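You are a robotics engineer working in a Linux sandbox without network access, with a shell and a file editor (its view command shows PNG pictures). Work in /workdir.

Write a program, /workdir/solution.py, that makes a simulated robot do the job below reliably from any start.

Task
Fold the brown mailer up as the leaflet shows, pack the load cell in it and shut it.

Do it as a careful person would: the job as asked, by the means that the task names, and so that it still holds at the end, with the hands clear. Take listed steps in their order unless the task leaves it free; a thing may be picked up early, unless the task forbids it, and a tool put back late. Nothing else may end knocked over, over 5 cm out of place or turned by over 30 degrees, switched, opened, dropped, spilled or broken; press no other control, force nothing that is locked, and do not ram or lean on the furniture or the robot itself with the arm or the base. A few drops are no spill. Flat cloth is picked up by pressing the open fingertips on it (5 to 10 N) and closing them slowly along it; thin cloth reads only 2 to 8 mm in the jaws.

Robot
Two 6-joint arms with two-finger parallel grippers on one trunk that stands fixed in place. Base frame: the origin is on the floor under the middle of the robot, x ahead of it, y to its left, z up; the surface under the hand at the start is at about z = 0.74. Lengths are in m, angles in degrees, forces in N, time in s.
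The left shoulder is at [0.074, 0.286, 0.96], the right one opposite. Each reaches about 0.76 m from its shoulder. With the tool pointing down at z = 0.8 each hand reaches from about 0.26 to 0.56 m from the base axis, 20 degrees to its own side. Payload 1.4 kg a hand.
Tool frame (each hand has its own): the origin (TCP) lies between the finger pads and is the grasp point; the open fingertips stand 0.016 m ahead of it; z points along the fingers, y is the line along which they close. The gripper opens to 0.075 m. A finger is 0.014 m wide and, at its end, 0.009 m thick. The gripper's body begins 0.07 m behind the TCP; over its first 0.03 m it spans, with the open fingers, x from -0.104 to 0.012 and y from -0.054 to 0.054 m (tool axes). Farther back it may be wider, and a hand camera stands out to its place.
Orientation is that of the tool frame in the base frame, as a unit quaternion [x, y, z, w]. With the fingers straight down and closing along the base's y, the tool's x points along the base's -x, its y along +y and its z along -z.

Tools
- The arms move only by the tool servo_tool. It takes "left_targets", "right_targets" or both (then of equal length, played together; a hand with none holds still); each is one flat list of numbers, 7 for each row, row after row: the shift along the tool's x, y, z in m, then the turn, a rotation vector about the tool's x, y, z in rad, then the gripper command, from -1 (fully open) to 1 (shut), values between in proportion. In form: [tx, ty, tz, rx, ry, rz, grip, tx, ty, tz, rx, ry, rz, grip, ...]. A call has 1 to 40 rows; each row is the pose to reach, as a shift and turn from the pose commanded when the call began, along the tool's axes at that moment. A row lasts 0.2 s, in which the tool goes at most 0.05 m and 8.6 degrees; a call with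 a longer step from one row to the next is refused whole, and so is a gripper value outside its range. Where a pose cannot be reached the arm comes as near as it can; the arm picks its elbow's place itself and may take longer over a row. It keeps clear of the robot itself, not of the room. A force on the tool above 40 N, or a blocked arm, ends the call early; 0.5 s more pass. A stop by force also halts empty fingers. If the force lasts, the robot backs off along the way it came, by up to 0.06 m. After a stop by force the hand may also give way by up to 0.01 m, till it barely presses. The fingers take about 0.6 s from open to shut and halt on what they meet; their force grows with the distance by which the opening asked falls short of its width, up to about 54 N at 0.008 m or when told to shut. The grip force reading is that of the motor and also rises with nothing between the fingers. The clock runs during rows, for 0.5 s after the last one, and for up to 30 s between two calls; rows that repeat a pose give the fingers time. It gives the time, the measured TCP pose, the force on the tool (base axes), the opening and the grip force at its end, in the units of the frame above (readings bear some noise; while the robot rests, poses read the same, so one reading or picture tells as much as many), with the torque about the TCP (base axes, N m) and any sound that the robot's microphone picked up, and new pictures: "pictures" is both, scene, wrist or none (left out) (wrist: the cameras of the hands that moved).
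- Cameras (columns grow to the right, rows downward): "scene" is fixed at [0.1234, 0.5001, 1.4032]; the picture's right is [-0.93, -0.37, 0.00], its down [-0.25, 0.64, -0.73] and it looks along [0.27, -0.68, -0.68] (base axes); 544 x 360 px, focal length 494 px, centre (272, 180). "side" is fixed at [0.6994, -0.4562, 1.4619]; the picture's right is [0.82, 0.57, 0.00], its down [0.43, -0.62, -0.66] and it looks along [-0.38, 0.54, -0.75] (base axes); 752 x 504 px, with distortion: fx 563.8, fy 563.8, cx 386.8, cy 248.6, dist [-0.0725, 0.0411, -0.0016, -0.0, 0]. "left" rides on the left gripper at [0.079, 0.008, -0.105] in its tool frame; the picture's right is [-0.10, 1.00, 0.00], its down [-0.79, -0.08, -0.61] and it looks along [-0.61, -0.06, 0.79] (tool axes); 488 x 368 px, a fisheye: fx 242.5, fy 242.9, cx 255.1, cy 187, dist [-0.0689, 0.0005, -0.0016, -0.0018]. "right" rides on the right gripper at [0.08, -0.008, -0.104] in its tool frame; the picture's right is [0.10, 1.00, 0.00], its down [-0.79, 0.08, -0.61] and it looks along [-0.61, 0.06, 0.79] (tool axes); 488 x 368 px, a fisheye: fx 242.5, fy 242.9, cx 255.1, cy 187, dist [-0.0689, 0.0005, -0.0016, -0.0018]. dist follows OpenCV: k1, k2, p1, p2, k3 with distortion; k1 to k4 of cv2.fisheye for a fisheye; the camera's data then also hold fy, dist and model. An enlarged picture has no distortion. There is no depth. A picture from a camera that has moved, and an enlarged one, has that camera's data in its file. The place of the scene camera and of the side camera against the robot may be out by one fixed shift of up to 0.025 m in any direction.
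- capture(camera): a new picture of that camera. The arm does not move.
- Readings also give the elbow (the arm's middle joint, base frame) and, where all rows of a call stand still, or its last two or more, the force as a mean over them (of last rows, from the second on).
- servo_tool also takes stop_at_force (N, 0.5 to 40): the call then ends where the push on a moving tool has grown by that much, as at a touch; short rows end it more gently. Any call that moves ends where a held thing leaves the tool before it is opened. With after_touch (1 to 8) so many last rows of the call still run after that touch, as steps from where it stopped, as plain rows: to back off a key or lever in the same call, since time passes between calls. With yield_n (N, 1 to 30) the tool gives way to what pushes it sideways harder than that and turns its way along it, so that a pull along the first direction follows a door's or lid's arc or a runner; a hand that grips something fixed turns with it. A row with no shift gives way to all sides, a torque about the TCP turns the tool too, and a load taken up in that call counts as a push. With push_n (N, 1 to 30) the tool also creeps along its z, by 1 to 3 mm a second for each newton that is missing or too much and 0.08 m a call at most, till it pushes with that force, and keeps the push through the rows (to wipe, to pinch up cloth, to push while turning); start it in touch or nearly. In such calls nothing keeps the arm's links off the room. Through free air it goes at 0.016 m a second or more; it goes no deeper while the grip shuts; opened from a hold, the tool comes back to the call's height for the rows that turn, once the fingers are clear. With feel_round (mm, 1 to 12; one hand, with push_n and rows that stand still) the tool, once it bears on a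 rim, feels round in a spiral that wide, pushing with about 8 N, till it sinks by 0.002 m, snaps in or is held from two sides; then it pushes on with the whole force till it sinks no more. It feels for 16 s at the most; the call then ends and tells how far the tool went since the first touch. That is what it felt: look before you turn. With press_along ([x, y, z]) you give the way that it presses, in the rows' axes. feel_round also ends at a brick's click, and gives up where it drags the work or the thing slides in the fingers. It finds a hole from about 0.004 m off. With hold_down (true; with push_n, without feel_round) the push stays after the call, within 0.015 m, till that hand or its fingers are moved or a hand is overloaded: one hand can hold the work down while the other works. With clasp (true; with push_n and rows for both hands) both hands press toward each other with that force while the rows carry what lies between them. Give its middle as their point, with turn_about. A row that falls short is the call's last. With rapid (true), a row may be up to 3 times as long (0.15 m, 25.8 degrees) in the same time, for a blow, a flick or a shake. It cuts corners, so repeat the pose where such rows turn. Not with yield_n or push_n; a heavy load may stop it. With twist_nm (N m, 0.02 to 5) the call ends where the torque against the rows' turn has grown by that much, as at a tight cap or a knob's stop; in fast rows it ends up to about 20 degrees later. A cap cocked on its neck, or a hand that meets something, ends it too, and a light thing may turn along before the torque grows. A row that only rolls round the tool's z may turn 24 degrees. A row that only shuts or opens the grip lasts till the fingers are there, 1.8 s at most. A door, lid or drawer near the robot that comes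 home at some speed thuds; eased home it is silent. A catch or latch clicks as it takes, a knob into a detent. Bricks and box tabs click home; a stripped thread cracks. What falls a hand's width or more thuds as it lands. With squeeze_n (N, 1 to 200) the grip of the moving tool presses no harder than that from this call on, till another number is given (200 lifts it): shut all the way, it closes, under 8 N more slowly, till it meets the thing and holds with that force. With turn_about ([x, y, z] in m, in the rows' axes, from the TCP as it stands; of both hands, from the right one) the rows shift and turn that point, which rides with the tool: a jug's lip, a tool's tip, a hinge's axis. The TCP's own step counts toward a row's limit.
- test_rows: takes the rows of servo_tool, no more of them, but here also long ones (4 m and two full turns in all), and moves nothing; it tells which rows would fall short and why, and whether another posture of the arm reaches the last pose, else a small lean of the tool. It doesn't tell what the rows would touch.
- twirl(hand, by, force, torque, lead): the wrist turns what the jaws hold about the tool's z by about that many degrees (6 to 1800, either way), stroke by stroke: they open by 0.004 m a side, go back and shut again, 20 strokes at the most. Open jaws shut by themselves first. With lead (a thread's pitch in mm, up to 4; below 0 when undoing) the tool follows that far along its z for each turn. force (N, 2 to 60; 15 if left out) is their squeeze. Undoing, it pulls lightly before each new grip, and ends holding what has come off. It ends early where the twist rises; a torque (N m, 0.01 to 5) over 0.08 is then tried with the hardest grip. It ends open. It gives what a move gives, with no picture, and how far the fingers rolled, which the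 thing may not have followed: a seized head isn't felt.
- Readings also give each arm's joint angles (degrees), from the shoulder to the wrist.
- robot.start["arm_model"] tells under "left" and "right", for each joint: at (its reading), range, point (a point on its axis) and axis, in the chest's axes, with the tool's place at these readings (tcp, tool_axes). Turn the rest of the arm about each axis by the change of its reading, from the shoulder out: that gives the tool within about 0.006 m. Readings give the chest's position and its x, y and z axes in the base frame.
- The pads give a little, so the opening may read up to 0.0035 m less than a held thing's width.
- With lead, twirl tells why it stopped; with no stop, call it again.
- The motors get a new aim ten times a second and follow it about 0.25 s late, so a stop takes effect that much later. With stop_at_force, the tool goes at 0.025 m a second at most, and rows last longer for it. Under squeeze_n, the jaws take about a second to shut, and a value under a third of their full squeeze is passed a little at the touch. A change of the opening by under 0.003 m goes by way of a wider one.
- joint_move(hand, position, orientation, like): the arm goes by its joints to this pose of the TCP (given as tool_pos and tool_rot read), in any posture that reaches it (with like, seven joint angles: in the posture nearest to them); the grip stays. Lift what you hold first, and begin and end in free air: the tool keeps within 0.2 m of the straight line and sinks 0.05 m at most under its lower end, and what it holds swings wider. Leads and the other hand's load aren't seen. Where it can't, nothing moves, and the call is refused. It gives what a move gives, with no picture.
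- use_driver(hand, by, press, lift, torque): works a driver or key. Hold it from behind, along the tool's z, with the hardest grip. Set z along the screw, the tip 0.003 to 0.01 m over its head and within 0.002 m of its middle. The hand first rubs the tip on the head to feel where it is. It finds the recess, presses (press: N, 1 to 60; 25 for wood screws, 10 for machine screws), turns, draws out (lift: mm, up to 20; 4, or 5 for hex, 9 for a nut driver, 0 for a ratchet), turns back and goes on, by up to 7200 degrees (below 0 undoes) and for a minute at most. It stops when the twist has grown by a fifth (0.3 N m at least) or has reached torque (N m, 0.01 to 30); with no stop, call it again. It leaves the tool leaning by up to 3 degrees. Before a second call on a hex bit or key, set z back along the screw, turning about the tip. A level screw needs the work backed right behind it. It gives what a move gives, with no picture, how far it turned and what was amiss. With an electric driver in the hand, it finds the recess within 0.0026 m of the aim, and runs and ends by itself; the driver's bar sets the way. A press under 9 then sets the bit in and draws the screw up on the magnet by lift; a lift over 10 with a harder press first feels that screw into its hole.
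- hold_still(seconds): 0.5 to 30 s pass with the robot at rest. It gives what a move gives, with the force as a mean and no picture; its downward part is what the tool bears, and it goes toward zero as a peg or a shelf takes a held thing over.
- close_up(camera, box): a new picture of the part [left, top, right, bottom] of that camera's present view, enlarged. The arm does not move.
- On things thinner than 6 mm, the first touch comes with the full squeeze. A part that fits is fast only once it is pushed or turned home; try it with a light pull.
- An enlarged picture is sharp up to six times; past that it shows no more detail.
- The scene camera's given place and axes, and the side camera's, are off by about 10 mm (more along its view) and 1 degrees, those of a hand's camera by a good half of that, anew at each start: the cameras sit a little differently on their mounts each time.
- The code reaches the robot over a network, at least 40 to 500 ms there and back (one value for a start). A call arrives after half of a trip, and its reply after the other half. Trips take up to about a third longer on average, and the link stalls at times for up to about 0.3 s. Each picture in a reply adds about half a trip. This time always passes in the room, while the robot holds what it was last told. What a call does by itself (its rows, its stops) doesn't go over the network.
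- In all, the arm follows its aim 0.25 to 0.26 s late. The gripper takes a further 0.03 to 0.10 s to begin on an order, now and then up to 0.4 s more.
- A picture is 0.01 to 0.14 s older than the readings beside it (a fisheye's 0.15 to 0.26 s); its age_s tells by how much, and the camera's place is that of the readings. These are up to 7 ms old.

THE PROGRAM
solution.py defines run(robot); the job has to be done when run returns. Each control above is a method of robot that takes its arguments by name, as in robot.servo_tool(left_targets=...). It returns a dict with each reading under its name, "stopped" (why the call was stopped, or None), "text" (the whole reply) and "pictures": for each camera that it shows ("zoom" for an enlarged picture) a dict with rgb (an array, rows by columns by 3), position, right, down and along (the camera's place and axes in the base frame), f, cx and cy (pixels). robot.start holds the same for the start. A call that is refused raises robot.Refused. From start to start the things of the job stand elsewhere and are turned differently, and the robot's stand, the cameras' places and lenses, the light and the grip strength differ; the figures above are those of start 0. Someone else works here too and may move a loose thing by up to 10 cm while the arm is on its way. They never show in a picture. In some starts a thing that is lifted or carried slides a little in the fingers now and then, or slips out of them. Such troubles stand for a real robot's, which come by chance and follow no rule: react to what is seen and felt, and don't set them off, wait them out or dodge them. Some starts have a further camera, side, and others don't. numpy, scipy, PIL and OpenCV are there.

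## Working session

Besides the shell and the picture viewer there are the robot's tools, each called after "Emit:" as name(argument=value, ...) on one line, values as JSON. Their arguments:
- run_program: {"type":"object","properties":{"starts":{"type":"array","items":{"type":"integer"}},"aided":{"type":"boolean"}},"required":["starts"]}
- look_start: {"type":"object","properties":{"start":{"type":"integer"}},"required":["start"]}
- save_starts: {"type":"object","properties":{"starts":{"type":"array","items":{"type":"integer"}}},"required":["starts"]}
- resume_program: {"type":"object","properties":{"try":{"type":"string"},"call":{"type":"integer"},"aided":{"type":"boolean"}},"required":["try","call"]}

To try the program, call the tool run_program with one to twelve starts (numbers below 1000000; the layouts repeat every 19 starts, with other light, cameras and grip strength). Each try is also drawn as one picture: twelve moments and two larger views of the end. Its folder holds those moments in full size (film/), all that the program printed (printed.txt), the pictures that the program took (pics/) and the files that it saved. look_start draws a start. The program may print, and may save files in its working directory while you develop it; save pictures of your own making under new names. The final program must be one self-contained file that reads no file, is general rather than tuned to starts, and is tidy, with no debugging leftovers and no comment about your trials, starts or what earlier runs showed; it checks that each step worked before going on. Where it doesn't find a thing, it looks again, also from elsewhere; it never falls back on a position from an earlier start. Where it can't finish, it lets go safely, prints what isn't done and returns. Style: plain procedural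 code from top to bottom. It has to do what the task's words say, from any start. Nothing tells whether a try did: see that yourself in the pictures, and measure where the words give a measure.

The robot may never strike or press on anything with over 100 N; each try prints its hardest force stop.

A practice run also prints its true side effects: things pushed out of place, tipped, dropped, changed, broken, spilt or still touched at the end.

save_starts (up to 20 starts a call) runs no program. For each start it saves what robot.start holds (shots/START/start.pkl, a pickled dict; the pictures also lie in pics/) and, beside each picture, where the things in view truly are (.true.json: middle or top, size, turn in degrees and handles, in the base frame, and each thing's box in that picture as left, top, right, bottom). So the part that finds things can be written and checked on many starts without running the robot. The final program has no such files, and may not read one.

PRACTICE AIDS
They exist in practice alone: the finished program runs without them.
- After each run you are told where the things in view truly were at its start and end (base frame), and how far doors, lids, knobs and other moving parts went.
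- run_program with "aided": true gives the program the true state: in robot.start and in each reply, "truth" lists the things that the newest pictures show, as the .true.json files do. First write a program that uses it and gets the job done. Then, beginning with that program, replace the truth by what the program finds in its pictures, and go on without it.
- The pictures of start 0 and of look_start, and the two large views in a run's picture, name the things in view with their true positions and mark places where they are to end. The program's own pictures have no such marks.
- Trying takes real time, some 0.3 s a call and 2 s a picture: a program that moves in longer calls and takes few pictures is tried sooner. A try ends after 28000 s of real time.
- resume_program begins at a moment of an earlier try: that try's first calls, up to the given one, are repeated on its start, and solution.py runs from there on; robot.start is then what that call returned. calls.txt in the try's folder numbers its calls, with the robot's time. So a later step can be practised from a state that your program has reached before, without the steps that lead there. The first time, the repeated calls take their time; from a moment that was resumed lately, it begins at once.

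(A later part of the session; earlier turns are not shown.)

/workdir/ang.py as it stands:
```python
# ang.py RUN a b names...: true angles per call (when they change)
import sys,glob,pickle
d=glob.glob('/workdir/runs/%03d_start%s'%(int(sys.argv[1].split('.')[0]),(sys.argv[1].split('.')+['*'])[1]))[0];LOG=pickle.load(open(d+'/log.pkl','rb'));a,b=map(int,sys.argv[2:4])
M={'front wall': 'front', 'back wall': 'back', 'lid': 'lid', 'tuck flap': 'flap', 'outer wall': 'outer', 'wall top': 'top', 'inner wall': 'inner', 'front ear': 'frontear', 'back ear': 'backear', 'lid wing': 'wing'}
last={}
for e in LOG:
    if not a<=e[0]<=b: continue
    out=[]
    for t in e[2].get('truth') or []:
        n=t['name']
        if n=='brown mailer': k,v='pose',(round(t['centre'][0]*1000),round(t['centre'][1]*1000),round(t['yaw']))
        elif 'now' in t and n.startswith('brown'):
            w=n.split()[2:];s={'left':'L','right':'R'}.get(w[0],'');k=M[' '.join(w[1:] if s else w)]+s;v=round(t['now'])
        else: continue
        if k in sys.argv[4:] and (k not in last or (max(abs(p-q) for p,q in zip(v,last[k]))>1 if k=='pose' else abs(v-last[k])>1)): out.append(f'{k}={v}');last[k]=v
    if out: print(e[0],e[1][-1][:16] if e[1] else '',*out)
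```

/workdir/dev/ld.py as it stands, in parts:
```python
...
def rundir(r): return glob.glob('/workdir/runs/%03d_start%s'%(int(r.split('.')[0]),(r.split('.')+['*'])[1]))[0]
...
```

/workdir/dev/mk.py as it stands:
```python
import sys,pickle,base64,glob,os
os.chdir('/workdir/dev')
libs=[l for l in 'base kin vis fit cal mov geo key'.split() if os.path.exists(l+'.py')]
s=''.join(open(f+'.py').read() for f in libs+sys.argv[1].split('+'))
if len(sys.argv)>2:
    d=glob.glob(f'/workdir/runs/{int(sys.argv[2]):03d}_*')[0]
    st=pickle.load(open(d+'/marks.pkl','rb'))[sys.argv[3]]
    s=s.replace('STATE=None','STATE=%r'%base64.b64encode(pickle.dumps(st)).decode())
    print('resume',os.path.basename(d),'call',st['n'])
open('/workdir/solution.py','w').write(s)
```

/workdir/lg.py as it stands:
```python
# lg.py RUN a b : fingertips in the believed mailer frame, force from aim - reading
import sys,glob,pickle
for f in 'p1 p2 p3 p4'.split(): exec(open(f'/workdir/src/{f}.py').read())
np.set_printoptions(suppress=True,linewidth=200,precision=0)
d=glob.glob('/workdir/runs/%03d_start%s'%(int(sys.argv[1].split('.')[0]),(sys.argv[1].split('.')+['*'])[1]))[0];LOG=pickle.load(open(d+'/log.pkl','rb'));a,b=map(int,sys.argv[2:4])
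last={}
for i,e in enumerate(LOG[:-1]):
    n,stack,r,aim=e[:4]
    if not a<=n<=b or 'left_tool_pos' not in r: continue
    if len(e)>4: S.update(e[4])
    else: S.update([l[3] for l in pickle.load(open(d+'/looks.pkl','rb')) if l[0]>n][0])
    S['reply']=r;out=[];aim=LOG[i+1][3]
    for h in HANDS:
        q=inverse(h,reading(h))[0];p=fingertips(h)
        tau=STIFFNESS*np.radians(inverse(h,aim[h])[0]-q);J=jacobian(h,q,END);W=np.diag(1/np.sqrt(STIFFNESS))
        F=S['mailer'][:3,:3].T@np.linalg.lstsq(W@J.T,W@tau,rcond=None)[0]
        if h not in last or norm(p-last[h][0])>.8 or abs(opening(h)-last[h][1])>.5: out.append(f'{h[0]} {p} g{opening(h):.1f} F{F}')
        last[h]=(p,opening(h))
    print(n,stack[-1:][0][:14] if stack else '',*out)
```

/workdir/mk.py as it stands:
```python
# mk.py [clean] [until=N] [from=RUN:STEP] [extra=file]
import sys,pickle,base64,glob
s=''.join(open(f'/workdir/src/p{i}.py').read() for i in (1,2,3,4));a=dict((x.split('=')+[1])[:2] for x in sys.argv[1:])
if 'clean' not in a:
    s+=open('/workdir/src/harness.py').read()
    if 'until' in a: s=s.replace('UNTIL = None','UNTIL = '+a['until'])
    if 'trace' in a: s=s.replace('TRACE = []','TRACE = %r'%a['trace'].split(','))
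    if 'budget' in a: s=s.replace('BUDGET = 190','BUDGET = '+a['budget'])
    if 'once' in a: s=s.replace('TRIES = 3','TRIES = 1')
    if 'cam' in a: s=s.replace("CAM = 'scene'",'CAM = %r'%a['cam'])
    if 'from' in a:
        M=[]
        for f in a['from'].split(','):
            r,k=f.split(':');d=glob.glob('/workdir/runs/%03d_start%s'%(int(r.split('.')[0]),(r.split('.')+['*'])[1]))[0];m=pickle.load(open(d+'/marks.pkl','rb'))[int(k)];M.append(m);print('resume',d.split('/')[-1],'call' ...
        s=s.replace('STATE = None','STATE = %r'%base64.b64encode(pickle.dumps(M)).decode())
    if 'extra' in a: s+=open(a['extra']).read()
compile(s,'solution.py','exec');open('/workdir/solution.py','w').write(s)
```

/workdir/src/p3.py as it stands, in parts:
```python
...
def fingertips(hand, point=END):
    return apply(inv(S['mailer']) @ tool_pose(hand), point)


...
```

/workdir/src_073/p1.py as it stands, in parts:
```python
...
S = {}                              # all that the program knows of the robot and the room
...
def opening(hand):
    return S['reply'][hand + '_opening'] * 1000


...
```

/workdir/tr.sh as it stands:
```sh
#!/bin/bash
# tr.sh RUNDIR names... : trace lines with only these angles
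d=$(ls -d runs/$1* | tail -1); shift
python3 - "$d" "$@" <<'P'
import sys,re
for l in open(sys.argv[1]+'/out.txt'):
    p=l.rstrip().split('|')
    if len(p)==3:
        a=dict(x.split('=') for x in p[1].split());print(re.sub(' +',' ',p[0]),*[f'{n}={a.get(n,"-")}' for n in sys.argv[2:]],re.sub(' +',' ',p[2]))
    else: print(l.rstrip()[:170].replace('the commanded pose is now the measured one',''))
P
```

Emit:
resume_program(try="076_start5", call=179, aided=true)

```text
start 5: the program ran to its end; ended at 500 s after 36 calls; force stops 0; side effects: none; picture: runs/077_start5/film.png
truly, at the start (base frame, m): brown mailer middle [0.508, 0.215, 0.741], turned -124.0 degrees; load cell middle [0.585, -0.058, 0.758], turned -114.0 degrees; brown mailer inside top [0.511, 0.213, 0.743], turned -124.0 degrees; brown mailer right front ear middle [0.403, 0.178, 0.741], turned to -0.0 degrees (shut 90.0, open 0.0); brown mailer front wall middle [0.451, 0.252, 0.741], turned to 0.0 degrees (shut 90.0, open 0.0); red cable nut middle [0.535, -0.277, 0.897], turned -90.0 degrees; cable bushing middle [0.535, -0.277, 0.881], turned -90.0 degrees; blue head plate middle [0.535, -0.277, 0.869], turned -90.0 degrees; rubber middle [0.535, -0.277, 0.855], turned -90.0 degrees; brown mailer right outer wall middle [0.454, 0.133, 0.741], turned to -0.0 degrees (shut 90.0, open 0.0); brown mailer right wall top middle [0.438, 0.11, 0.741], turned to -0.0 degrees (shut 90.0, open 0.0); neck disc middle [0.535, -0.277, 0.842], turned -90.0 degrees; brown mailer right inner wall middle [0.423, 0.087, 0.741], turned to -0.0 degrees (shut 90.0, open 0.0); rubber middle [0.535, -0.277, 0.83], turned -90.0 degrees; neck disc middle [0.535, -0.277, 0.817], turned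 -90.0 degrees; rubber middle [0.535, -0.277, 0.805], turned -90.0 degrees
truly, at the end (base frame, m): brown mailer middle [0.491, 0.205, 0.742], turned -119.0 degrees; load cell middle [0.585, -0.058, 0.758], turned -114.0 degrees; brown mailer inside top [0.495, 0.203, 0.743], turned -119.0 degrees; red cable nut middle [0.535, -0.277, 0.897], turned -90.0 degrees; cable bushing middle [0.535, -0.277, 0.881], turned -90.0 degrees; blue head plate middle [0.535, -0.277, 0.869], turned -90.0 degrees; rubber middle [0.535, -0.277, 0.855], turned -90.0 degrees; neck disc middle [0.535, -0.277, 0.842], turned -90.0 degrees; rubber middle [0.535, -0.277, 0.83], turned -90.0 degrees; neck disc middle [0.535, -0.277, 0.817], turned -90.0 degrees; brown mailer front wall middle [0.433, 0.238, 0.747], turned to 13.9 degrees (shut 90.0, open 0.0); brown mailer left front ear middle [0.477, 0.314, 0.747], turned to 0.0 degrees (shut 90.0, open 0.0); rubber middle [0.535, -0.277, 0.805], turned -90.0 degrees; neck disc middle [0.535, -0.277, 0.792], turned -90.0 degrees; rubber middle [0.535, -0.277, 0.78], turned -90.0 degrees; brown mailer right front ear middle [0.39, 0.16, 0.747], turned to 0.1 degrees (shut 90.0, open 0.0)
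truly, parts that move: brown mailer right front ear turns from 90 (shut) to 0 (open) degrees: -0 at the start, -0 to 0.1 on the way, 0.1 at the end; brown mailer front wall turns from 90 (shut) to 0 (open) degrees: 0 at the start, 0 to 79.7 on the way, 13.9 at the end; brown mailer right outer wall turns from 90 (shut) to 0 (open) degrees: -0 at the start, -0.1 to 0.6 on the way, -0 at the end; brown mailer right wall top turns from 90 (shut) to 0 (open) degrees: -0 at the start, -0 to 0.3 on the way, 0.3 at the end; brown mailer right inner wall turns from 90 (shut) to 0 (open) degrees: -0 at the start, -0 to -0 on the way, 0 at the end; brown mailer left front ear turns from 90 (shut) to 0 (open) degrees: -0 at the start, -0 to -0 on the way, 0 at the end; brown mailer left outer wall turns from 90 (shut) to 0 (open) degrees: -0 at the start, -0 to 0.6 on the way, 0.4 at the end; brown mailer back wall turns from 90 (shut) to 0 (open) degrees: -0 at the start, -0 to 0.1 on the way, -0 at the end
```

```bash
cd /workdir; head -5 runs/077_start5/out.txt | cut -c1-160; ls runs/077_start5 | head -20 | tr '\n' ' '; head -3 runs/077_start5/calls.txt | cut -c1-150; sed -n '177,183p' runs/077_start5/calls.txt | cut -c1-110; sed -n '177,180p' runs/076_start5/calls.txt | cut -c1-110
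```

```text
== 6 fold the left ears in call 179 t 391.2 
>> 186 Trying to fold the left ears in: the mailer cannot be made out.
>> 195 Trying to fold the left ears in: the mailer cannot be made out.
>> 204 Trying to fold the left ears in: the mailer cannot be made out.
>> 213 Trying to fold the left ears in: the mailer cannot be made out.
calls.txt film film.png log.pkl looks.pkl marks.pkl out.txt pics printed.txt solution.py 1 1.1 s servo_tool
2 2.6 s servo_tool
3 3.5 s joint_move
177 385.7 s servo_tool
178 388.5 s servo_tool
179 388.7 s capture
180 391.4 s servo_tool
181 395.8 s servo_tool
182 395.9 s capture
183 402.2 s servo_tool
177 388.3 s servo_tool
178 391.2 s servo_tool
179 391.4 s capture
180 396.2 s servo_tool
```

```bash
cd /workdir; paste <(cut -d' ' -f1,2,4 runs/076_start5/calls.txt) <(cut -d' ' -f2 runs/077_start5/calls.txt) | awk '{d=$2-$4; if (d-l>0.15||l-d>0.15) {printf "%s:%s:%.1f ", $1,$3,d; l=d}}' | cut -c1-500; echo; awk '/== 2/,/== 4/' runs/076_start5/out.txt | cut -c1-70
```

```text
15:capture:0.2 23:capture:0.4 34:capture:0.6 41:servo_tool:0.8 51:servo_tool:1.0 60:servo_tool:1.5 71:servo_tool:1.7 78:servo_tool:2.3 80:servo_tool:2.5 98:servo_tool:2.1 99:servo_tool:2.6 121:servo_tool:2.4 122:servo_tool:2.6 136:servo_tool:2.9 144:servo_tool:2.6 173:servo_tool:2.9 174:servo_tool:2.6 180:servo_tool:4.8 182:capture:5.0 183:servo_tool:2.7 184:servo_tool:3.7 185:servo_tool:-1.1 186:servo_tool:0.7 187:servo_tool:-1.7 188:servo_tool:-2.3 189:capture:-3.2 190:servo_tool:-2.8 191:serv

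== 2 set the load cell aside call 39 t 70.3 {'tape': -44, 'near': 296,
  42 disc True [ 3. -7.] 0.83 [-10.  -5.]
== 3 raise the front wall call 43 t 88.1 
  46 look l [ 506  211 -124] [-2.2 -4.2 -0.3]  q 1.00
  55 look l [ 505  213 -124] [-1.4 -2.7 -0.3] front=9/12 q 1.00
  64 look l [ 503  214 -124] [-1.9 -2.7 -0.3] front=18/18 q 1.00
  73 look l [ 512  211 -123] [-1.9 -2.5 -0.5] front=30/30 q 1.00
  82 look l [ 525  205 -122] [-1.9 -2.8 -0.8] front=30/30 q 1.00
  90 look l [ 489  206 -122] [-1.9 -4.8 -0.8] front=29/30 q 1.00
  93 look l [ 489  207 -122] [-1.9 -4.3 -0.7] front=29/30 q 1.00
  102 look l [ 497  204 -121] [-1.2 -1.9  0.1] front=37/37 q 1.00
  111 look l [ 497  204 -121] [-1.4 -2.6 -0.8] front=45/46 q 1.00
== 4 raise the back wall call 111 t 243.4 
```

```bash
cd /workdir; python3 mk.py trace=right_back_wall,fold_flap,shut_lid,square_front budget=150
```

```text
(no output)
```

Emit:
run_program(starts=[10,12,0,5], aided=true)

```text
start 10: the program ran to its end; ended at 864 s after 408 calls; force stops 0; side effects: none; picture: runs/078_start10/film.png
truly, at the start (base frame, m): brown mailer middle [0.4, 0.043, 0.741], turned -73.0 degrees; load cell middle [0.547, -0.141, 0.758], turned 27.0 degrees; brown mailer inside top [0.404, 0.044, 0.743], turned -73.0 degrees; brown mailer left front ear middle [0.31, 0.108, 0.741], turned to -0.0 degrees (shut 90.0, open 0.0); red cable nut middle [0.435, -0.377, 0.897], turned -90.0 degrees; brown mailer left outer wall middle [0.371, 0.137, 0.741], turned to -0.0 degrees (shut 90.0, open 0.0); cable bushing middle [0.435, -0.377, 0.881], turned -90.0 degrees; brown mailer left wall top middle [0.363, 0.163, 0.741], turned to -0.0 degrees (shut 90.0, open 0.0); brown mailer front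 wall middle [0.335, 0.023, 0.741], turned to 0.0 degrees (shut 90.0, open 0.0); blue head plate middle [0.435, -0.377, 0.869], turned -90.0 degrees; brown mailer left inner wall middle [0.355, 0.189, 0.741], turned to -0.0 degrees (shut 90.0, open 0.0); rubber middle [0.435, -0.377, 0.855], turned -90.0 degrees; neck disc middle [0.435, -0.377, 0.842], turned -90.0 degrees; brown mailer left back ear middle [0.438, 0.148, 0.741], turned to 0.0 degrees (shut 90.0, open 0.0); rubber middle [0.435, -0.377, 0.83], turned -90.0 degrees; brown mailer back wall middle [0.466, 0.064, 0.741], turned to -0.0 degrees (shut 90.0, open 0.0)
truly, at the end (base frame, m): brown mailer middle [0.473, 0.245, 0.778], turned -90.0 degrees; load cell middle [0.439, 0.133, 0.758], turned -4.0 degrees; brown mailer inside top [0.477, 0.245, 0.775], turned -90.0 degrees; red cable nut middle [0.435, -0.377, 0.897], turned -90.0 degrees; cable bushing middle [0.435, -0.377, 0.881], turned -90.0 degrees; blue head plate middle [0.435, -0.377, 0.869], turned -90.0 degrees; rubber middle [0.435, -0.377, 0.855], turned -90.0 degrees; neck disc middle [0.435, -0.377, 0.842], turned -90.0 degrees; rubber middle [0.435, -0.377, 0.83], turned -90.0 degrees; neck disc middle [0.435, -0.377, 0.817], turned -90.0 degrees; rubber middle [0.435, -0.377, 0.805], turned -90.0 degrees; neck disc middle [0.435, -0.377, 0.792], turned -90.0 degrees; brown mailer left front ear middle [0.478, 0.316, 0.812], turned to 89.3 degrees (shut 90.0, open 0.0); brown mailer front wall middle [0.469, 0.246, 0.828], turned to 88.8 degrees (shut 90.0, open 0.0); brown mailer left outer wall middle [0.494, 0.319, 0.792], turned to 89.5 degrees (shut 90.0, open 0.0); brown mailer left inner wall middle [0.495, 0.312, 0.793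], turned to 99.4 degrees (shut 90.0, open 0.0)
truly, parts that move: brown mailer left front ear turns from 90 (shut) to 0 (open) degrees: -0 at the start, -0 to 156.7 on the way, 89.3 at the end; brown mailer left outer wall turns from 90 (shut) to 0 (open) degrees: -0 at the start, -0 to 90.5 on the way, 89.5 at the end; brown mailer left wall top turns from 90 (shut) to 0 (open) degrees: -0 at the start, -0 to 97.3 on the way, 79.6 at the end; brown mailer front wall turns from 90 (shut) to 0 (open) degrees: 0 at the start, 0 to 97 on the way, 88.8 at the end; brown mailer left inner wall turns from 90 (shut) to 0 (open) degrees: -0 at the start, -0 to 110.3 on the way, 99.4 at the end; brown mailer left back ear turns from 90 (shut) to 0 (open) degrees: 0 at the start, -1.7 to 154.2 on the way, 89.1 at the end; brown mailer back wall turns from 90 (shut) to 0 (open) degrees: -0 at the start, -0 to 135.7 on the way, 63.8 at the end; brown mailer left lid wing turns from 90 (shut) to 0 (open) degrees: 0 at the start, 0 to 0.3 on the way, 0.2 at the end

start 12: the program ran to its end; ended at 841 s after 408 calls; force stops 0; side effects: none; picture: runs/078_start12/film.png
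truly, at the start (base frame, m): brown mailer middle [0.39, 0.06, 0.741], turned -1.0 degrees; load cell middle [0.379, -0.176, 0.758], turned -19.0 degrees; brown mailer inside top [0.39, 0.064, 0.743], turned -1.0 degrees; brown mailer left back ear middle [0.303, 0.128, 0.741], turned to 0.0 degrees (shut 90.0, open 0.0); brown mailer left outer wall middle [0.292, 0.061, 0.741], turned to -0.0 degrees (shut 90.0, open 0.0); brown mailer left wall top middle [0.265, 0.062, 0.741], turned to -0.0 degrees (shut 90.0, open 0.0); brown mailer back wall middle [0.391, 0.128, 0.741], turned to -0.0 degrees (shut 90.0, open 0.0); brown mailer left inner wall middle [0.238, 0.062, 0.741], turned to -0.0 degrees (shut 90.0, open 0.0); brown mailer left lid wing middle [0.313, 0.197, 0.741], turned to 0.0 degrees (shut 90.0, open 0.0); brown mailer left front ear middle [0.301, -0.006, 0.741], turned to -0.0 degrees (shut 90.0, open 0.0); brown mailer lid middle [0.393, 0.195, 0.741], turned to -0.0 degrees (shut 90.0, open 0.0); brown mailer front wall middle [0.389, -0.008, 0.741], turned to 0.0 degrees (shut 90.0, open 0.0); brown mailer right back ear middle [0.48, 0.125, 0.741], turned to 0.0 degrees (shut 90.0, open 0.0); cracked rubber middle [0.515, -0.287, 0.748], turned -90.0 degrees; brown mailer tuck flap middle [0.394, 0.258, 0.741], turned to -0.0 degrees (shut 90.0, open 0.0); brown mailer right front ear middle [0.478, -0.008, 0.741], turned to -0.0 degrees (shut 90.0, open 0.0)
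truly, at the end (base frame, m): brown mailer middle [0.443, 0.051, 0.741], turned -97.0 degrees; load cell middle [0.444, 0.059, 0.761], turned -48.0 degrees; brown mailer inside top [0.447, 0.05, 0.743], turned -97.0 degrees; red cable nut middle [0.485, -0.427, 0.897], turned -90.0 degrees; cable bushing middle [0.485, -0.427, 0.881], turned -90.0 degrees; blue head plate middle [0.485, -0.427, 0.869], turned -90.0 degrees; rubber middle [0.485, -0.427, 0.855], turned -90.0 degrees; neck disc middle [0.485, -0.427, 0.842], turned -90.0 degrees; rubber middle [0.485, -0.427, 0.83], turned -90.0 degrees; neck disc middle [0.485, -0.427, 0.817], turned -90.0 degrees; rubber middle [0.485, -0.427, 0.805], turned -90.0 degrees; neck disc middle [0.485, -0.427, 0.792], turned -90.0 degrees; rubber middle [0.485, -0.427, 0.78], turned -90.0 degrees; cracked rubber middle [0.515, -0.287, 0.748], turned -90.0 degrees; brown mailer left wall top middle [0.451, 0.12, 0.791], turned to 82.5 degrees (shut 90.0, open 0.0); brown mailer left front ear middle [0.424, 0.124, 0.766], turned to 89.3 degrees (shut 90.0, open 0.0)
truly, parts that move: brown mailer left back ear turns from 90 (shut) to 0 (open) degrees: 0 at the start, -3.1 to 159 on the way, 89 at the end; brown mailer left outer wall turns from 90 (shut) to 0 (open) degrees: -0 at the start, -0 to 90.6 on the way, 89.4 at the end; brown mailer left wall top turns from 90 (shut) to 0 (open) degrees: -0 at the start, -0.1 to 97.5 on the way, 82.5 at the end; brown mailer back wall turns from 90 (shut) to 0 (open) degrees: -0 at the start, -0 to 136.9 on the way, 56.8 at the end; brown mailer left inner wall turns from 90 (shut) to 0 (open) degrees: -0 at the start, -0.1 to 109.9 on the way, 96.6 at the end; brown mailer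 left lid wing turns from 90 (shut) to 0 (open) degrees: 0 at the start, 0 to 172 on the way, 92.8 at the end; brown mailer left front ear turns from 90 (shut) to 0 (open) degrees: -0 at the start, -0 to 136.6 on the way, 89.3 at the end; brown mailer lid turns from 90 (shut) to 0 (open) degrees: -0 at the start, -2.6 to 10.3 on the way, -0.1 at the end

start 0: the program ran to its end; ended at 1053 s after 466 calls; force stops 0; side effects: cell box lid is still touched; cell box flap is still touched; cell box right dust is still touched; cell box left dust is still touched; picture: runs/078_start0/film.png
truly, at the start (base frame, m): brown mailer middle [0.294, -0.034, 0.741], turned -102.0 degrees; load cell middle [0.368, -0.214, 0.758], turned 69.0 degrees; brown mailer inside top [0.298, -0.035, 0.743], turned -102.0 degrees; brown mailer right inner wall middle [0.262, -0.183, 0.741], turned to -0.0 degrees (shut 90.0, open 0.0); brown mailer left front ear middle [0.247, 0.067, 0.741], turned to -0.0 degrees (shut 90.0, open 0.0); red cable nut middle [0.385, -0.477, 0.897], turned -90.0 degrees; brown mailer left outer wall middle [0.315, 0.062, 0.741], turned to -0.0 degrees (shut 90.0, open 0.0); cable bushing middle [0.385, -0.477, 0.881], turned -90.0 degrees; brown mailer left wall top middle [0.321, 0.089, 0.741], turned to -0.0 degrees (shut 90.0, open 0.0); brown mailer right wall top middle [0.267, -0.157, 0.741], turned to -0.0 degrees (shut 90.0, open 0.0); blue head plate middle [0.385, -0.477, 0.869], turned -90.0 degrees; brown mailer front wall middle [0.227, -0.019, 0.741], turned to 0.0 degrees (shut 90.0, open 0.0); brown mailer left inner wall middle [0.326, 0.116, 0.741], turned to -0.0 degrees (shut 90.0, open 0.0); rubber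 middle [0.385, -0.477, 0.855], turned -90.0 degrees; cracked rubber middle [0.415, -0.337, 0.748], turned -90.0 degrees; brown mailer right outer wall middle [0.273, -0.13, 0.741], turned to -0.0 degrees (shut 90.0, open 0.0)
truly, at the end (base frame, m): brown mailer middle [0.438, 0.023, 0.743], turned -97.0 degrees; load cell middle [0.433, 0.029, 0.762], turned 15.0 degrees; brown mailer inside top [0.442, 0.023, 0.744], turned -97.0 degrees; brown mailer right lid wing middle [0.465, -0.027, 0.819], turned to 172.0 degrees (shut 90.0, open 0.0); brown mailer left lid wing middle [0.47, 0.067, 0.816], turned to 143.6 degrees (shut 90.0, open 0.0); brown mailer right wall top middle [0.43, -0.047, 0.791], turned to 81.0 degrees (shut 90.0, open 0.0); brown mailer left wall top middle [0.446, 0.092, 0.794], turned to 80.5 degrees (shut 90.0, open 0.0); brown mailer right back ear middle [0.465, -0.051, 0.769], turned to 89.1 degrees (shut 90.0, open 0.0); brown mailer lid middle [0.473, 0.018, 0.821], turned to 60.2 degrees (shut 90.0, open 0.0); brown mailer left back ear middle [0.481, 0.088, 0.772], turned to 89.1 degrees (shut 90.0, open 0.0); brown mailer right inner wall middle [0.43, -0.043, 0.768], turned to 98.1 degrees (shut 90.0, open 0.0); brown mailer right outer wall middle [0.43, -0.05, 0.766], turned to 89.4 degrees (shut 90.0, open 0.0); brown mailer left inner wall middle [0.446, 0.089, 0.77], turned to 98.5 degrees (shut 90.0, open 0.0); brown mailer left outer wall middle [0.447, 0.096, 0.769], turned to 89.4 degrees (shut 90.0, open 0.0); brown mailer tuck flap middle [0.43, 0.022, 0.867], turned to 13.5 degrees (shut 90.0, open 0.0); brown mailer right front ear middle [0.404, -0.044, 0.765], turned to 89.3 degrees (shut 90.0, open 0.0)
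truly, parts that move: brown mailer right inner wall turns from 90 (shut) to 0 (open) degrees: -0 at the start, -0 to 105.7 on the way, 98.1 at the end; brown mailer left front ear turns from 90 (shut) to 0 (open) degrees: -0 at the start, -0 to 137 on the way, 89.3 at the end; brown mailer left outer wall turns from 90 (shut) to 0 (open) degrees: -0 at the start, -0 to 90.5 on the way, 89.4 at the end; brown mailer left wall top turns from 90 (shut) to 0 (open) degrees: -0 at the start, -0.1 to 96.7 on the way, 80.5 at the end; brown mailer right wall top turns from 90 (shut) to 0 (open) degrees: -0 at the start, -0.1 to 97.4 on the way, 81 at the end; brown mailer front wall turns from 90 (shut) to 0 (open) degrees: 0 at the start, 0 to 110.5 on the way, 88 at the end; brown mailer left inner wall turns from 90 (shut) to 0 (open) degrees: -0 at the start, -0 to 109.1 on the way, 98.5 at the end; brown mailer right outer wall turns from 90 (shut) to 0 (open) degrees: -0 at the start, -0 to 90.6 on the way, 89.4 at the end

start 5: the program ran to its end; ended at 874 s after 402 calls; force stops 0; side effects: none; picture: runs/078_start5/film.png
truly, at the start (base frame, m): brown mailer middle [0.508, 0.215, 0.741], turned -124.0 degrees; load cell middle [0.585, -0.058, 0.758], turned -114.0 degrees; brown mailer inside top [0.511, 0.213, 0.743], turned -124.0 degrees; brown mailer right front ear middle [0.403, 0.178, 0.741], turned to -0.0 degrees (shut 90.0, open 0.0); brown mailer front wall middle [0.451, 0.252, 0.741], turned to 0.0 degrees (shut 90.0, open 0.0); red cable nut middle [0.535, -0.277, 0.897], turned -90.0 degrees; cable bushing middle [0.535, -0.277, 0.881], turned -90.0 degrees; blue head plate middle [0.535, -0.277, 0.869],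 turned -90.0 degrees; rubber middle [0.535, -0.277, 0.855], turned -90.0 degrees; brown mailer right outer wall middle [0.454, 0.133, 0.741], turned to -0.0 degrees (shut 90.0, open 0.0); brown mailer right wall top middle [0.438, 0.11, 0.741], turned to -0.0 degrees (shut 90.0, open 0.0); neck disc middle [0.535, -0.277, 0.842], turned -90.0 degrees; brown mailer right inner wall middle [0.423, 0.087, 0.741], turned to -0.0 degrees (shut 90.0, open 0.0); rubber middle [0.535, -0.277, 0.83], turned -90.0 degrees; neck disc middle [0.535, -0.277, 0.817], turned -90.0 degrees; rubber middle [0.535, -0.277, 0.805], turned -90.0 degrees
truly, at the end (base frame, m): brown mailer middle [0.483, 0.364, 0.741], turned -99.0 degrees; load cell middle [0.445, 0.193, 0.758], turned -66.0 degrees; brown mailer inside top [0.487, 0.364, 0.743], turned -99.0 degrees; red cable nut middle [0.535, -0.277, 0.897], turned -90.0 degrees; cable bushing middle [0.535, -0.277, 0.881], turned -90.0 degrees; brown mailer front wall middle [0.439, 0.371, 0.766], turned to 87.6 degrees (shut 90.0, open 0.0); blue head plate middle [0.535, -0.277, 0.869], turned -90.0 degrees; brown mailer right wall top middle [0.473, 0.295, 0.791], turned to 82.1 degrees (shut 90.0, open 0.0); rubber middle [0.535, -0.277, 0.855], turned -90.0 degrees; brown mailer right front ear middle [0.447, 0.299, 0.765], turned to 89.3 degrees (shut 90.0, open 0.0); neck disc middle [0.535, -0.277, 0.842], turned -90.0 degrees; brown mailer left wall top middle [0.494, 0.434, 0.791], turned to 79.9 degrees (shut 90.0, open 0.0); rubber middle [0.535, -0.277, 0.83], turned -90.0 degrees; brown mailer right inner wall middle [0.474, 0.298, 0.768], turned to 96.9 degrees (shut 90.0, open 0.0); brown mailer left front ear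 middle [0.468, 0.437, 0.765], turned to 89.3 degrees (shut 90.0, open 0.0); brown mailer right outer wall middle [0.473, 0.291, 0.766], turned to 89.4 degrees (shut 90.0, open 0.0)
truly, parts that move: brown mailer right front ear turns from 90 (shut) to 0 (open) degrees: -0 at the start, -0 to 137.6 on the way, 89.3 at the end; brown mailer front wall turns from 90 (shut) to 0 (open) degrees: 0 at the start, 0 to 90 on the way, 87.6 at the end; brown mailer right outer wall turns from 90 (shut) to 0 (open) degrees: -0 at the start, -0 to 90.5 on the way, 89.4 at the end; brown mailer right wall top turns from 90 (shut) to 0 (open) degrees: -0 at the start, -0 to 97.3 on the way, 82.1 at the end; brown mailer right inner wall turns from 90 (shut) to 0 (open) degrees: -0 at the start, -0 to 100.4 on the way, 96.9 at the end; brown mailer left front ear turns from 90 (shut) to 0 (open) degrees: -0 at the start, -0 to 137.5 on the way, 89.3 at the end; brown mailer left outer wall turns from 90 (shut) to 0 (open) degrees: -0 at the start, -0 to 90.5 on the way, 89.4 at the end; brown mailer back wall turns from 90 (shut) to 0 (open) degrees: -0 at the start, -0 to 137.2 on the way, 65.7 at the end
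```

```bash
cd /workdir; for s in 10 12 0 5; do echo "-- $s"; awk '/== 4/,0' runs/078_start$s/out.txt | sed -E 's/^== ([0-9]+).*/|\1|/; s/.*look.*back=[0-9-]*\/([0-9-]*).*/\1/; s/.*right_back_wall.* back=([0-9]*).*/n\1/; /^ /d; /^>>/d' | tr '\n' ' '; echo; done; ./tr.sh 078_start10 back | awk '/== 9/,0' | cut -c1-135 | grep -v right_back | head -24
```

```text
-- 10
|4| 79 |5| 79 73 73 73 |6| 73 72 69 |7| 69 69 66 |8| 66 66 |9| 66 66 n93 n63 n63 63 64 |10| 64 64 64 64 |11| 64 64 FAILED 11 
-- 12
|4| 79 |5| 79 74 74 74 |6| 74 74 68 |7| 68 68 67 |8| 67 67 |9| 67 67 n93 n63 n63 63 64 64 |10| 64 64 64 |11| 64 64 |12| 64 63 61 59 58 57 57 FAILED 12 
-- 0
|4| 78 |5| 78 72 72 72 |6| 72 71 66 |7| 66 66 66 |8| 66 66 |9| 66 66 n93 n63 n63 63 64 |10| 64 64 64 |11| 64 64 |12| 64 63 60 59 57 74 74 73 71 CRASH     reply = note(S['robot'].servo_tool(pictures='none', **targets, **options)) RuntimeError: budget  
-- 5
|4| 80 |5| 80 74 74 74 |6| 74 74 69 |7| 69 69 68 |8| 68 68 |9| 68 68 n93 n65 n65 65 66 |10| 66 66 66 |11| 66 66 66 66 66 FAILED 11 
== 9 roll the left side wall over call 204 t 455.7
  206 look r [433 108 -89] [ 9.  -9.6 -2.1] front=88/88 back=67/66 q 0.93
  216 look l [434 107 -89] [  8.3 -11.8  -1.7] front=87/89 back=68/66 q 0.92
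  225 look l [434 107 -89] [  8.5 -11.5  -1.7] front=86/89 back=66/63 q 0.92
  ! 234 ['seat_tab'] stopped stopped in row 4 (left hand): the held thing left the tool; 
  ! 241 ['seat_tab'] heard click
  247 look l [437 104 -88] [  7.9 -12.1  -1.1] front=86/88 back=65/64 outerL=92/90 topL=87/80 innerL=100/100 q 0.92
== 10 roll the right side wall over call 247 t 534.5
  249 look l [437 104 -88] [  8.  -12.2  -1.2] front=87/88 back=66/64 q 0.92
  259 look r [438 107 -88] [ 8.1 -9.3 -1.3] front=86/89 back=65/64 q 0.99
  ! 265 ['seat_tab'] stopped stopped in row 4 (right hand): the held thing left the tool; 
  ! 271 ['seat_tab'] heard click
  277 look r [441 107 -89] [ 10.1 -11.7  -1.7] front=86/89 back=65/64 outerR=64/89 topR=3/80 innerR=1/99 q 0.88
  ! 293 ['seat_tab'] right hand out of reach, approached as far as the arm can row 3 (row 3: the arm would meet the other arm; short by
   refused joint_move ['close_side', 'seat_tab', 'set_aim'] it found no way there; nothing moved
  299 look r [436 107 -89] [ 7.4 -9.7 -1.5] front=86/89 back=66/64 outerR=91/89 topR=87/84 innerR=104/95 q 0.96
== 11 pack the load cell call 299 t 651.3
  305 look r [438 107 -88] [  8.4 -10.1  -1.4] front=86/89 back=65/64 q 0.94
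  305 disc False [-42. -42.] 0.00 [-180.6  199. ]
  307 disc True [ 0. -1.] 0.82 [  2.6 -22.7]
  310 disc True [-3. -1.] 0.65 [ -0.4 -23.7]
  316 disc True [5. 2.] 0.76 [ -0.4 -22.7]
  319 disc True [-1. -1.] 0.63 [ -1.4 -23.7]
  325 disc True [8. 1.] 0.73 [  0.6 -22.7]
```

```bash
cd /workdir; sed -n '/^def seat_with_lid_drawn/,/^def side_is_locked/p;/^def close_side/,/^# ---/p' src_073/p4.py; for s in 10 12; do awk '/== 9/,/== 11/' runs/073_start$s/out.txt | cut -c1-150 | grep look; done; grep right_back runs/078_start10/out.txt | cut -c1-130; python3 ang.py 73.12 215 262 back front | tr '\n' ';'
```

```text
def seat_with_lid_drawn(hand):
    """Seat the tab while the other hand draws the lid forward: the back ear cannot enter a locked wall."""
    other, back, lid = OTHER[hand], S['angles']['back'], S['angles']['lid']
    s, turn = SIDE[other], side_lean(other, 0, -15, 60)

    def at(wall, bend=0, off=0, force=0):
        place, way = on_panel('flap', s * 42, 200, {'back': wall, 'lid': lid + bend}, off)
        return key(place, turn, (0, np.sign(turn[1, 1]) * 37, END[2]), 74, force * way)

    move(hand, side_key(hand, 0, 22, 76, z=16), step=4, hold=1, squeeze_n=200)
    let_go(other)
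    k = at(back, off=12)
    travel(other, vary(k, (s * 90, 0, 20)))
    move(other, k)
    move(other, at(back), at(74, force=1), at(74, 12, force=1), step=8, hold=1)
    for gap in (18.5, 15):
        move(hand, side_key(hand, 0, gap, 76, z=16), hold=2)
    move(other, at(90, 12, force=1), step=6, hold=1)
    seat_tab(hand)
    k = at(80, off=10)
    move(other, k, step=10)
    move(other, vary(k, (s * 90, 0, 20)))
    expect(3, **side_state(hand, 90, 80, 100))
    expect(12, front=62, back=84, lid=lid + 2)


def leave_side(hand):
    k = side_key(hand, 0, 26, 82.7) if S['clicked'] else side_key(hand, 20, 60, 95)
    move(hand, k, step=8, hold=1, squeeze_n=200)
    move(hand, vary(k, (0, -10, 50)), step=15)
    move(hand, vary(k, (SIDE[hand] * 40, -30, 110)))


def side_is_locked(hand):
def close_side(hand):
    other, depth = OTHER[hand], -80 if hand == 'left' else -83
    hold_front(other, depth)
    look(hand)
    for _ in range(3):
        if side_is_locked(hand):
            return
        S['clicked'] = False
        try:
            tuck_side(hand)
            if S['angles']['back'] > 80:
                seat_tab(hand)
            else:
                seat_with_lid_drawn(hand)
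                hold_front(other, depth)
            leave_side(hand)
        finally:
            doubt_side(hand)
        expect(8, back=S['angles']['back'])
        look(hand, 5)
    if not side_is_locked(hand):
        raise Trouble(f'the {hand} inner wall did not lock')


# ---------------------------------------------------------------- packing
  213 look r [425 113 -88] [ 8.7 -8.5 -1.9] front=92/89 back=64/64 q 0.97
  223 look l [426 113 -88] [  8.3 -10.5  -1.9] front=87/89 back=65/64 q 0.92
  255 look r [424 111 -89] [ 8.9 -6.4 -1.1] front=57/56 back=89/92 lid=4/1 outerL=88/90 topL=83/79 innerL=103/101 q 0.89
  266 look l [425 112 -88] [  8.3 -11.6  -2. ] front=88/88 back=92/92 outerL=90/-99 topL=82/79 innerL=98/100 q 0.96
  268 look l [426 113 -88] [  8.7 -11.5  -0.9] front=88/88 back=92/92 q 0.96
  278 look r [426 115 -89] [ 8.6 -8.  -1.7] front=90/89 back=92/91 q 0.98
  293 look r [428 116 -89] [ 10.7 -10.1  -1.5] front=87/89 back=85/86 outerR=90/89 topR=84/82 innerR=104/-99 q 0.99
  191 look r [428  78 -88] [-1.6  7.7  0.9] front=85/89 back=62/60 q 0.99
  201 look l [429  76 -88] [-1.8  3.6  1. ] front=91/89 back=61/60 q 0.94
  235 look r [436  71 -88] [-0.1  6.6  0.6] front=55/56 back=70/60 lid=-12/0 outerL=88/89 topL=80/72 innerL=100/108 q 0.88
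  245 look l [435  70 -87] [-1.2  3.7  0.5] front=87/89 back=63/60 outerL=90/90 topL=85/77 innerL=103/102 q 0.94
  247 look l [435  69 -87] [-1.4  3.5  0.5] front=87/89 back=63/60 q 0.95
  257 look r [437  73 -88] [-1.9  6.6  0.4] front=88/89 back=63/60 q 0.99
  302 look l [436  79 -88] [-1.2  5.8  1.1] front=74/77 back=84/74 lid=-0/13 outerR=87/90 topR=80/75 innerR=101/105 q 0.70 0.85
  312 look r [428  71 -89] [-2.8  6.3  0.7] front=85/89 back=74/69 outerR=98/90 topR=90/79 innerR=98/100 q 0.92
    219 right_back_wall:1556 l[ -8  20 161] g0.0 | flap=2 frontearR=85 front=90 outerR=42 backearR=87 lid=9 back=93 frontearL=84 b
    221 right_back_wall:1557 l[-10 138 143] g0.0 | frontearR=83 front=89 outerR=42 backearR=86 back=63 frontearL=84 backearL=83 | 
    223 right_back_wall:1558 l[-26 135 176] g0.0 | frontearR=83 front=89 outerR=42 backearR=86 back=63 frontearL=84 backearL=83 | 
215 seat_with_lid_dr front=56 back=60;239 pinch_shut front=64;240 hold_front front=88;
```

```bash
cd /workdir; python3 lg.py 73.12 204 232 | cut -c1-140; python3 lg.py 73.10 227 252 | cut -c1-140; python3 ang.py 73.10 226 252 back lid topL innerL backearL| tr '\n' ';'; python3 ang.py 73.12 203 232 back lid topL innerL backearL| tr '\n' ';'
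```

```text
204 lift_side l [-205.   -4.   15.] g0.0 F[ 1.  0. -1.] r [ 37. -43.  50.] g1.8 F[ 0. -0.  0.]
205 lift_side l [-161.   -6.   13.] g0.0 F[1. 0. 0.]
206 lift_side l [-160.  -10.   21.] g0.0 F[-1. -0.  1.] r [ 30. -45.  39.] g1.8 F[-1.  0. -4.]
207 lift_side l [-96.  -6.  82.] g0.0 F[2. 0. 0.]
208 tuck_side l [-60.   3.  25.] g49.9 F[ 1.  1. -5.]
209 tuck_side l [-57.  -4.  14.] g36.1 F[ 0.  1. -2.]
210 seat_with_lid_ l [-65.  -2.  15.] g22.5 F[ 0.  1. -0.]
211 let_go l [-66.  -1.  16.] g22.3 F[ 0.  1. -1.] r [ 29. -44.  40.] g1.8 F[-1.  0. -1.]
212 let_go r [ 29. -44.  40.] g22.0 F[-1.  0. -1.]
213 let_go r [ 80. -48. 168.] g22.0 F[ 2. -0.  2.]
214 seat_with_lid_ r [129.  96. 142.] g74.6 F[-1.  1. -0.]
215 seat_with_lid_ r [ 42.  97. 124.] g74.6 F[-2.  1. -2.]
216 seat_with_lid_ r [ 36.  28. 142.] g74.6 F[ 1. -1.  1.]
217 seat_with_lid_ l [-66.   2.  16.] g17.8 F[-0. -0.  1.]
218 seat_with_lid_ l [-66.   3.  16.] g13.1 F[-1. -1.  1.]
219 seat_with_lid_ l [-66.   1.  16.] g15.6 F[-1. -1.  1.] r [ 37. -18. 140.] g74.6 F[ 1. -0.  1.]
220 seat_tab l [-67.   2.  15.] g12.8 F[-1. -1.  1.]
221 seat_tab l [-67.   2.  16.] g8.6 F[-1. -1.  1.]
222 seat_tab l [-67.   1.  14.] g8.6 F[-1. -0. -4.]
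223 seat_tab l [-60.   0.  15.] g9.1 F[-1.  1. -5.]
224 seat_tab l [-56.   3.  17.] g9.1 F[-2.  0. -5.]
225 seat_tab l [-52.   3.  17.] g9.3 F[-2.  1. -6.]
226 seat_tab l [-48.   4.  19.] g9.8 F[-2.  2. -7.]
227 seat_tab l [-63.   1.  14.] g9.0 F[-1. -1. -5.]
228 seat_tab l [-58.   0.  14.] g9.2 F[-2.  0. -7.]
229 seat_tab l [-52.   2.  14.] g9.3 F[-2. -0. -6.]
230 seat_tab l [-47.   4.  14.] g9.7 F[-3.  0. -7.]
231 seat_tab l [-65.   1.  14.] g8.8 F[-1. -1. -1.]
232 seat_with_lid_ r [ 39.  47. 146.] g74.6 F[-2.  2. -2.]
227 lift_side l [-161.   -5.   14.] g0.2 F[ 1.  0. -0.] r [ 38. -42.  49.] g2.1 F[ 1. -1.  1.]
228 lift_side l [-161.  -10.   20.] g0.2 F[-0. -0.  1.] r [ 32. -44.  38.] g2.1 F[-1.  0. -4.]
229 lift_side l [-95.  -7.  81.] g0.2 F[1. 0. 0.]
230 tuck_side l [-62.   3.  24.] g50.2 F[ 1.  1. -5.]
231 tuck_side l [-57.  -4.  15.] g37.8 F[ 0.  1. -3.]
232 seat_with_lid_ l [-64.  -2.  15.] g22.6 F[-0.  1. -1.]
233 let_go r [ 31. -44.  39.] g2.1 F[-1.  0. -1.]
234 let_go r [ 31. -44.  39.] g22.5 F[-1.  0. -1.]
235 let_go r [ 83. -46. 170.] g22.5 F[ 1. -0.  1.]
236 seat_with_lid_ r [127.  88. 147.] g74.5 F[-0.  0. -0.]
237 seat_with_lid_ r [ 40.  92. 129.] g74.5 F[-1.  1. -1.]
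238 seat_with_lid_ r [ 40.  40. 146.] g74.6 F[-0. -2.  0.]
239 seat_with_lid_ l [-65.  -0.  16.] g17.9 F[-0.  1. -1.]
240 seat_with_lid_ l [-68.   1.  16.] g14.6 F[-0.  0. -0.] r [ 39.  39. 146.] g74.5 F[ 0. -2.  1.]
241 seat_with_lid_ l [-66.  -0.  16.] g14.9 F[-0.  1. -1.] r [ 40.  -5. 143.] g74.6 F[ 1. -2.  1.]
242 seat_tab l [-68.  -0.  16.] g11.9 F[-0.  1. -1.]
243 seat_tab l [-68.   0.  16.] g8.6 F[-0.  0. -1.]
244 seat_tab l [-68.  -1.  16.] g8.6 F[-0. -0. -5.]
245 seat_tab l [-60.  -4.  15.] g8.8 F[-2.  2. -7.] r [ 44.   1. 143.] g74.9 F[ 1. -3.  2.]
246 seat_tab l [-55.  -3.  17.] g9.4 F[-2.  2. -8.] r [ 48.   6. 142.] g75.2 F[-0. -4.  2.]
247 seat_tab l [-52.  -1.  17.] g10.9 F[-3.  2. -7.] r [ 51.  11. 143.] g74.5 F[-0. -5.  2.]
248 seat_tab l [-53.  -1.  16.] g12.9 F[-3.  2. -7.] r [ 50.  10. 143.] g74.5 F[-0. -5.  2.]
249 seat_tab l [-62.  -4.  13.] g9.4 F[-2. -1. -6.] r [ 39.  -3. 145.] g74.4 F[ 2. -3.  1.]
250 seat_tab l [-62.  -7.  13.] g10.6 F[-1.  1. -9.] r [ 40.  -3. 144.] g74.8 F[ 1. -3.  1.]
251 seat_tab l [-65.  -5.  13.] g9.2 F[-1.  0. -2.] r [ 39.  -4. 145.] g74.5 F[ 2. -3.  1.]
252 seat_with_lid_ r [ 38.  51. 145.] g74.5 F[-1.  0. -1.]
226 lift_side innerL=0 topL=0 back=64 lid=0;227 lift_side backearL=82;228 lift_side innerL=7 topL=8;230 tuck_side topL=97 innerL=25 backearL=88;231 tuck_side innerL=48 backearL=90;232 seat_with_lid_dr innerL=74 topL=88;238 seat_with_lid_dr lid=9 back=73;239 seat_with_lid_dr innerL=92 topL=77 lid=5 back=76;240 seat_with_lid_dr innerL=100 topL=72 lid=2 back=79;241 seat_with_lid_dr innerL=103 topL=70 lid=4 back=91;242 seat_tab innerL=107;243 seat_tab innerL=109;244 seat_tab lid=6;245 seat_tab topL=73;246 seat_tab innerL=107;247 seat_tab innerL=105 topL=75;248 seat_tab topL=77;249 seat_tab innerL=102 lid=4;250 seat_tab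 topL=79;252 seat_with_lid_dr lid=1;203 lift_side innerL=1 topL=1 back=60 lid=0;204 lift_side backearL=81;206 lift_side innerL=7 topL=8;208 tuck_side topL=97 innerL=23 backearL=89;209 tuck_side innerL=49;210 seat_with_lid_dr innerL=93 topL=74;212 let_go innerL=87 topL=78;217 seat_with_lid_dr innerL=90;218 seat_with_lid_dr innerL=103 topL=72;219 seat_with_lid_dr innerL=99 topL=74;220 seat_tab innerL=104 topL=72;221 seat_tab innerL=109;225 seat_tab innerL=107 topL=74 backearL=91;227 seat_tab topL=72 backearL=89;229 seat_tab topL=74 backearL=91;230 seat_tab innerL=105;231 seat_tab innerL=108 backearL=89;232 seat_with_lid_dr topL=72;
```

```bash
cd /workdir; awk '/== 11/,0' runs/078_start5/out.txt | cut -c1-110 | head -16; python3 - <<'P'
exec(open('/workdir/dev/ld.py').read())
for run in ('78.5','78.10'):
  LOG=pickle.load(open(rundir(run)+'/log.pkl','rb'));n=0
  for e in LOG:
    if e[1] and 'pack_cell' in e[1] and ('carry_cell' in e[1]) and 'right_opening' in e[2]:
        S.update(e[4]);S['reply']=e[2];T={t['name']:t for t in e[2].get('truth') or []};c=T.get('load cell',{});m=T.get('brown mailer',{})
        print(e[0],e[1][-1][:5],fingertips('right'),'g%.0f'%opening('right'),np.array(c.get('centre',[0]))*1000,c.get('tilt'),np.array(m.get('centre',[0]))*1000);n+=1
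        if n>(11 if run=='78.5' else 6): break
P
```

```text
== 11 pack the load cell call 306 t 673.7 
  312 look r [442 218 -90] [-1.6 -2.4 -1. ] front=88/88 back=65/66 frontearL=72/89 q 0.96
  312 disc False [-42. -42.] 0.00 [-202.6  211.6]
  314 disc True [ 1. -3.] 0.86 [-10.4  -9.6]
  317 disc True [-1.  2.] 0.87 [-11.4  -7.6]
  330 look r [ 468  340 -100] [-3.4 -3.5 -0.7] front=88/88 back=65/66 frontearL=72/89 q 0.16 0.73 0.13 0.20 0.
  330 disc False [-41.  17.] 0.01 [-33.5 112.8]
>> 330 Trying to pack the load cell: the load cell is not in the tray.
  342 look r [ 473  342 -100] [ 1.7 -1.  -1.2] front=85/88 back=66/66 frontearL=72/89 q 0.71 0.70 0.83
  342 disc False [ 42. -41.] 0.00 [54.7 57.3]
  344 disc True [0. 3.] 0.81 [-8.9 -5.5]
  347 disc False [ 0. -8.] 0.32 [ -8.9 -13.5]
  350 disc True [1. 2.] 0.60 [-7.9 -3.5]
  353 disc True [ -1. -10.] 0.36 [ -8.9 -13.5]
  359 disc True [1. 0.] 0.82 [-6.9 -3.5]
  362 disc True [ -2. -10.] 0.36 [ -8.9 -13.5]
315 pick_ [262. 165. 113.] g74 [607. -36. 758.] 0 [444. 220. 741.]
316 pick_ [262. 166.  58.] g74 [607. -36. 758.] 0 [444. 220. 741.]
318 pick_ [260. 165.  16.] g74 [607. -36. 758.] 0 [444. 220. 741.]
319 pick_ [260. 165.  15.] g52 [607. -37. 758.] 0 [444. 220. 741.]
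320 carry [168.  -7.  18.] g52 [436.  49. 759.] 3 [444. 220. 741.]
321 carry [-18.  19.  55.] g52 [458. 236. 795.] 3 [478. 332. 741.]
322 carry [-23.  23.  54.] g52 [462. 241. 794.] 5 [481. 339. 741.]
323 carry [-23.  23.  53.] g64 [464. 244. 758.] 0 [481. 344. 741.]
324 carry [ 12. -10. 106.] g64 [464. 243. 758.] 0 [471. 343. 741.]
345 pick_ [ 95.   4. 106.] g75 [464. 243. 758.] 0 [471. 343. 741.]
346 pick_ [93.  5. 62.] g75 [464. 243. 758.] 0 [471. 343. 741.]
348 pick_ [ 96.   5. 106.] g75 [464. 243. 758.] 0 [471. 343. 741.]
308 pick_ [272. 132.  81.] g75 [ 581. -134.  758.] 0 [430. 117. 741.]
309 pick_ [274. 130.  31.] g75 [ 581. -134.  758.] 0 [430. 117. 741.]
311 pick_ [276. 125.   2.] g75 [ 581. -134.  758.] 0 [430. 117. 741.]
312 pick_ [272. 129.   2.] g46 [ 586. -133.  758.] 1 [430. 117. 741.]
313 pick_ [271. 129.   3.] g75 [ 586. -133.  758.] 0 [430. 117. 741.]
314 pick_ [274. 128.  81.] g75 [ 586. -133.  758.] 0 [430. 117. 741.]
317 pick_ [269. 134.  81.] g75 [ 586. -133.  758.] 0 [430. 117. 741.]
```

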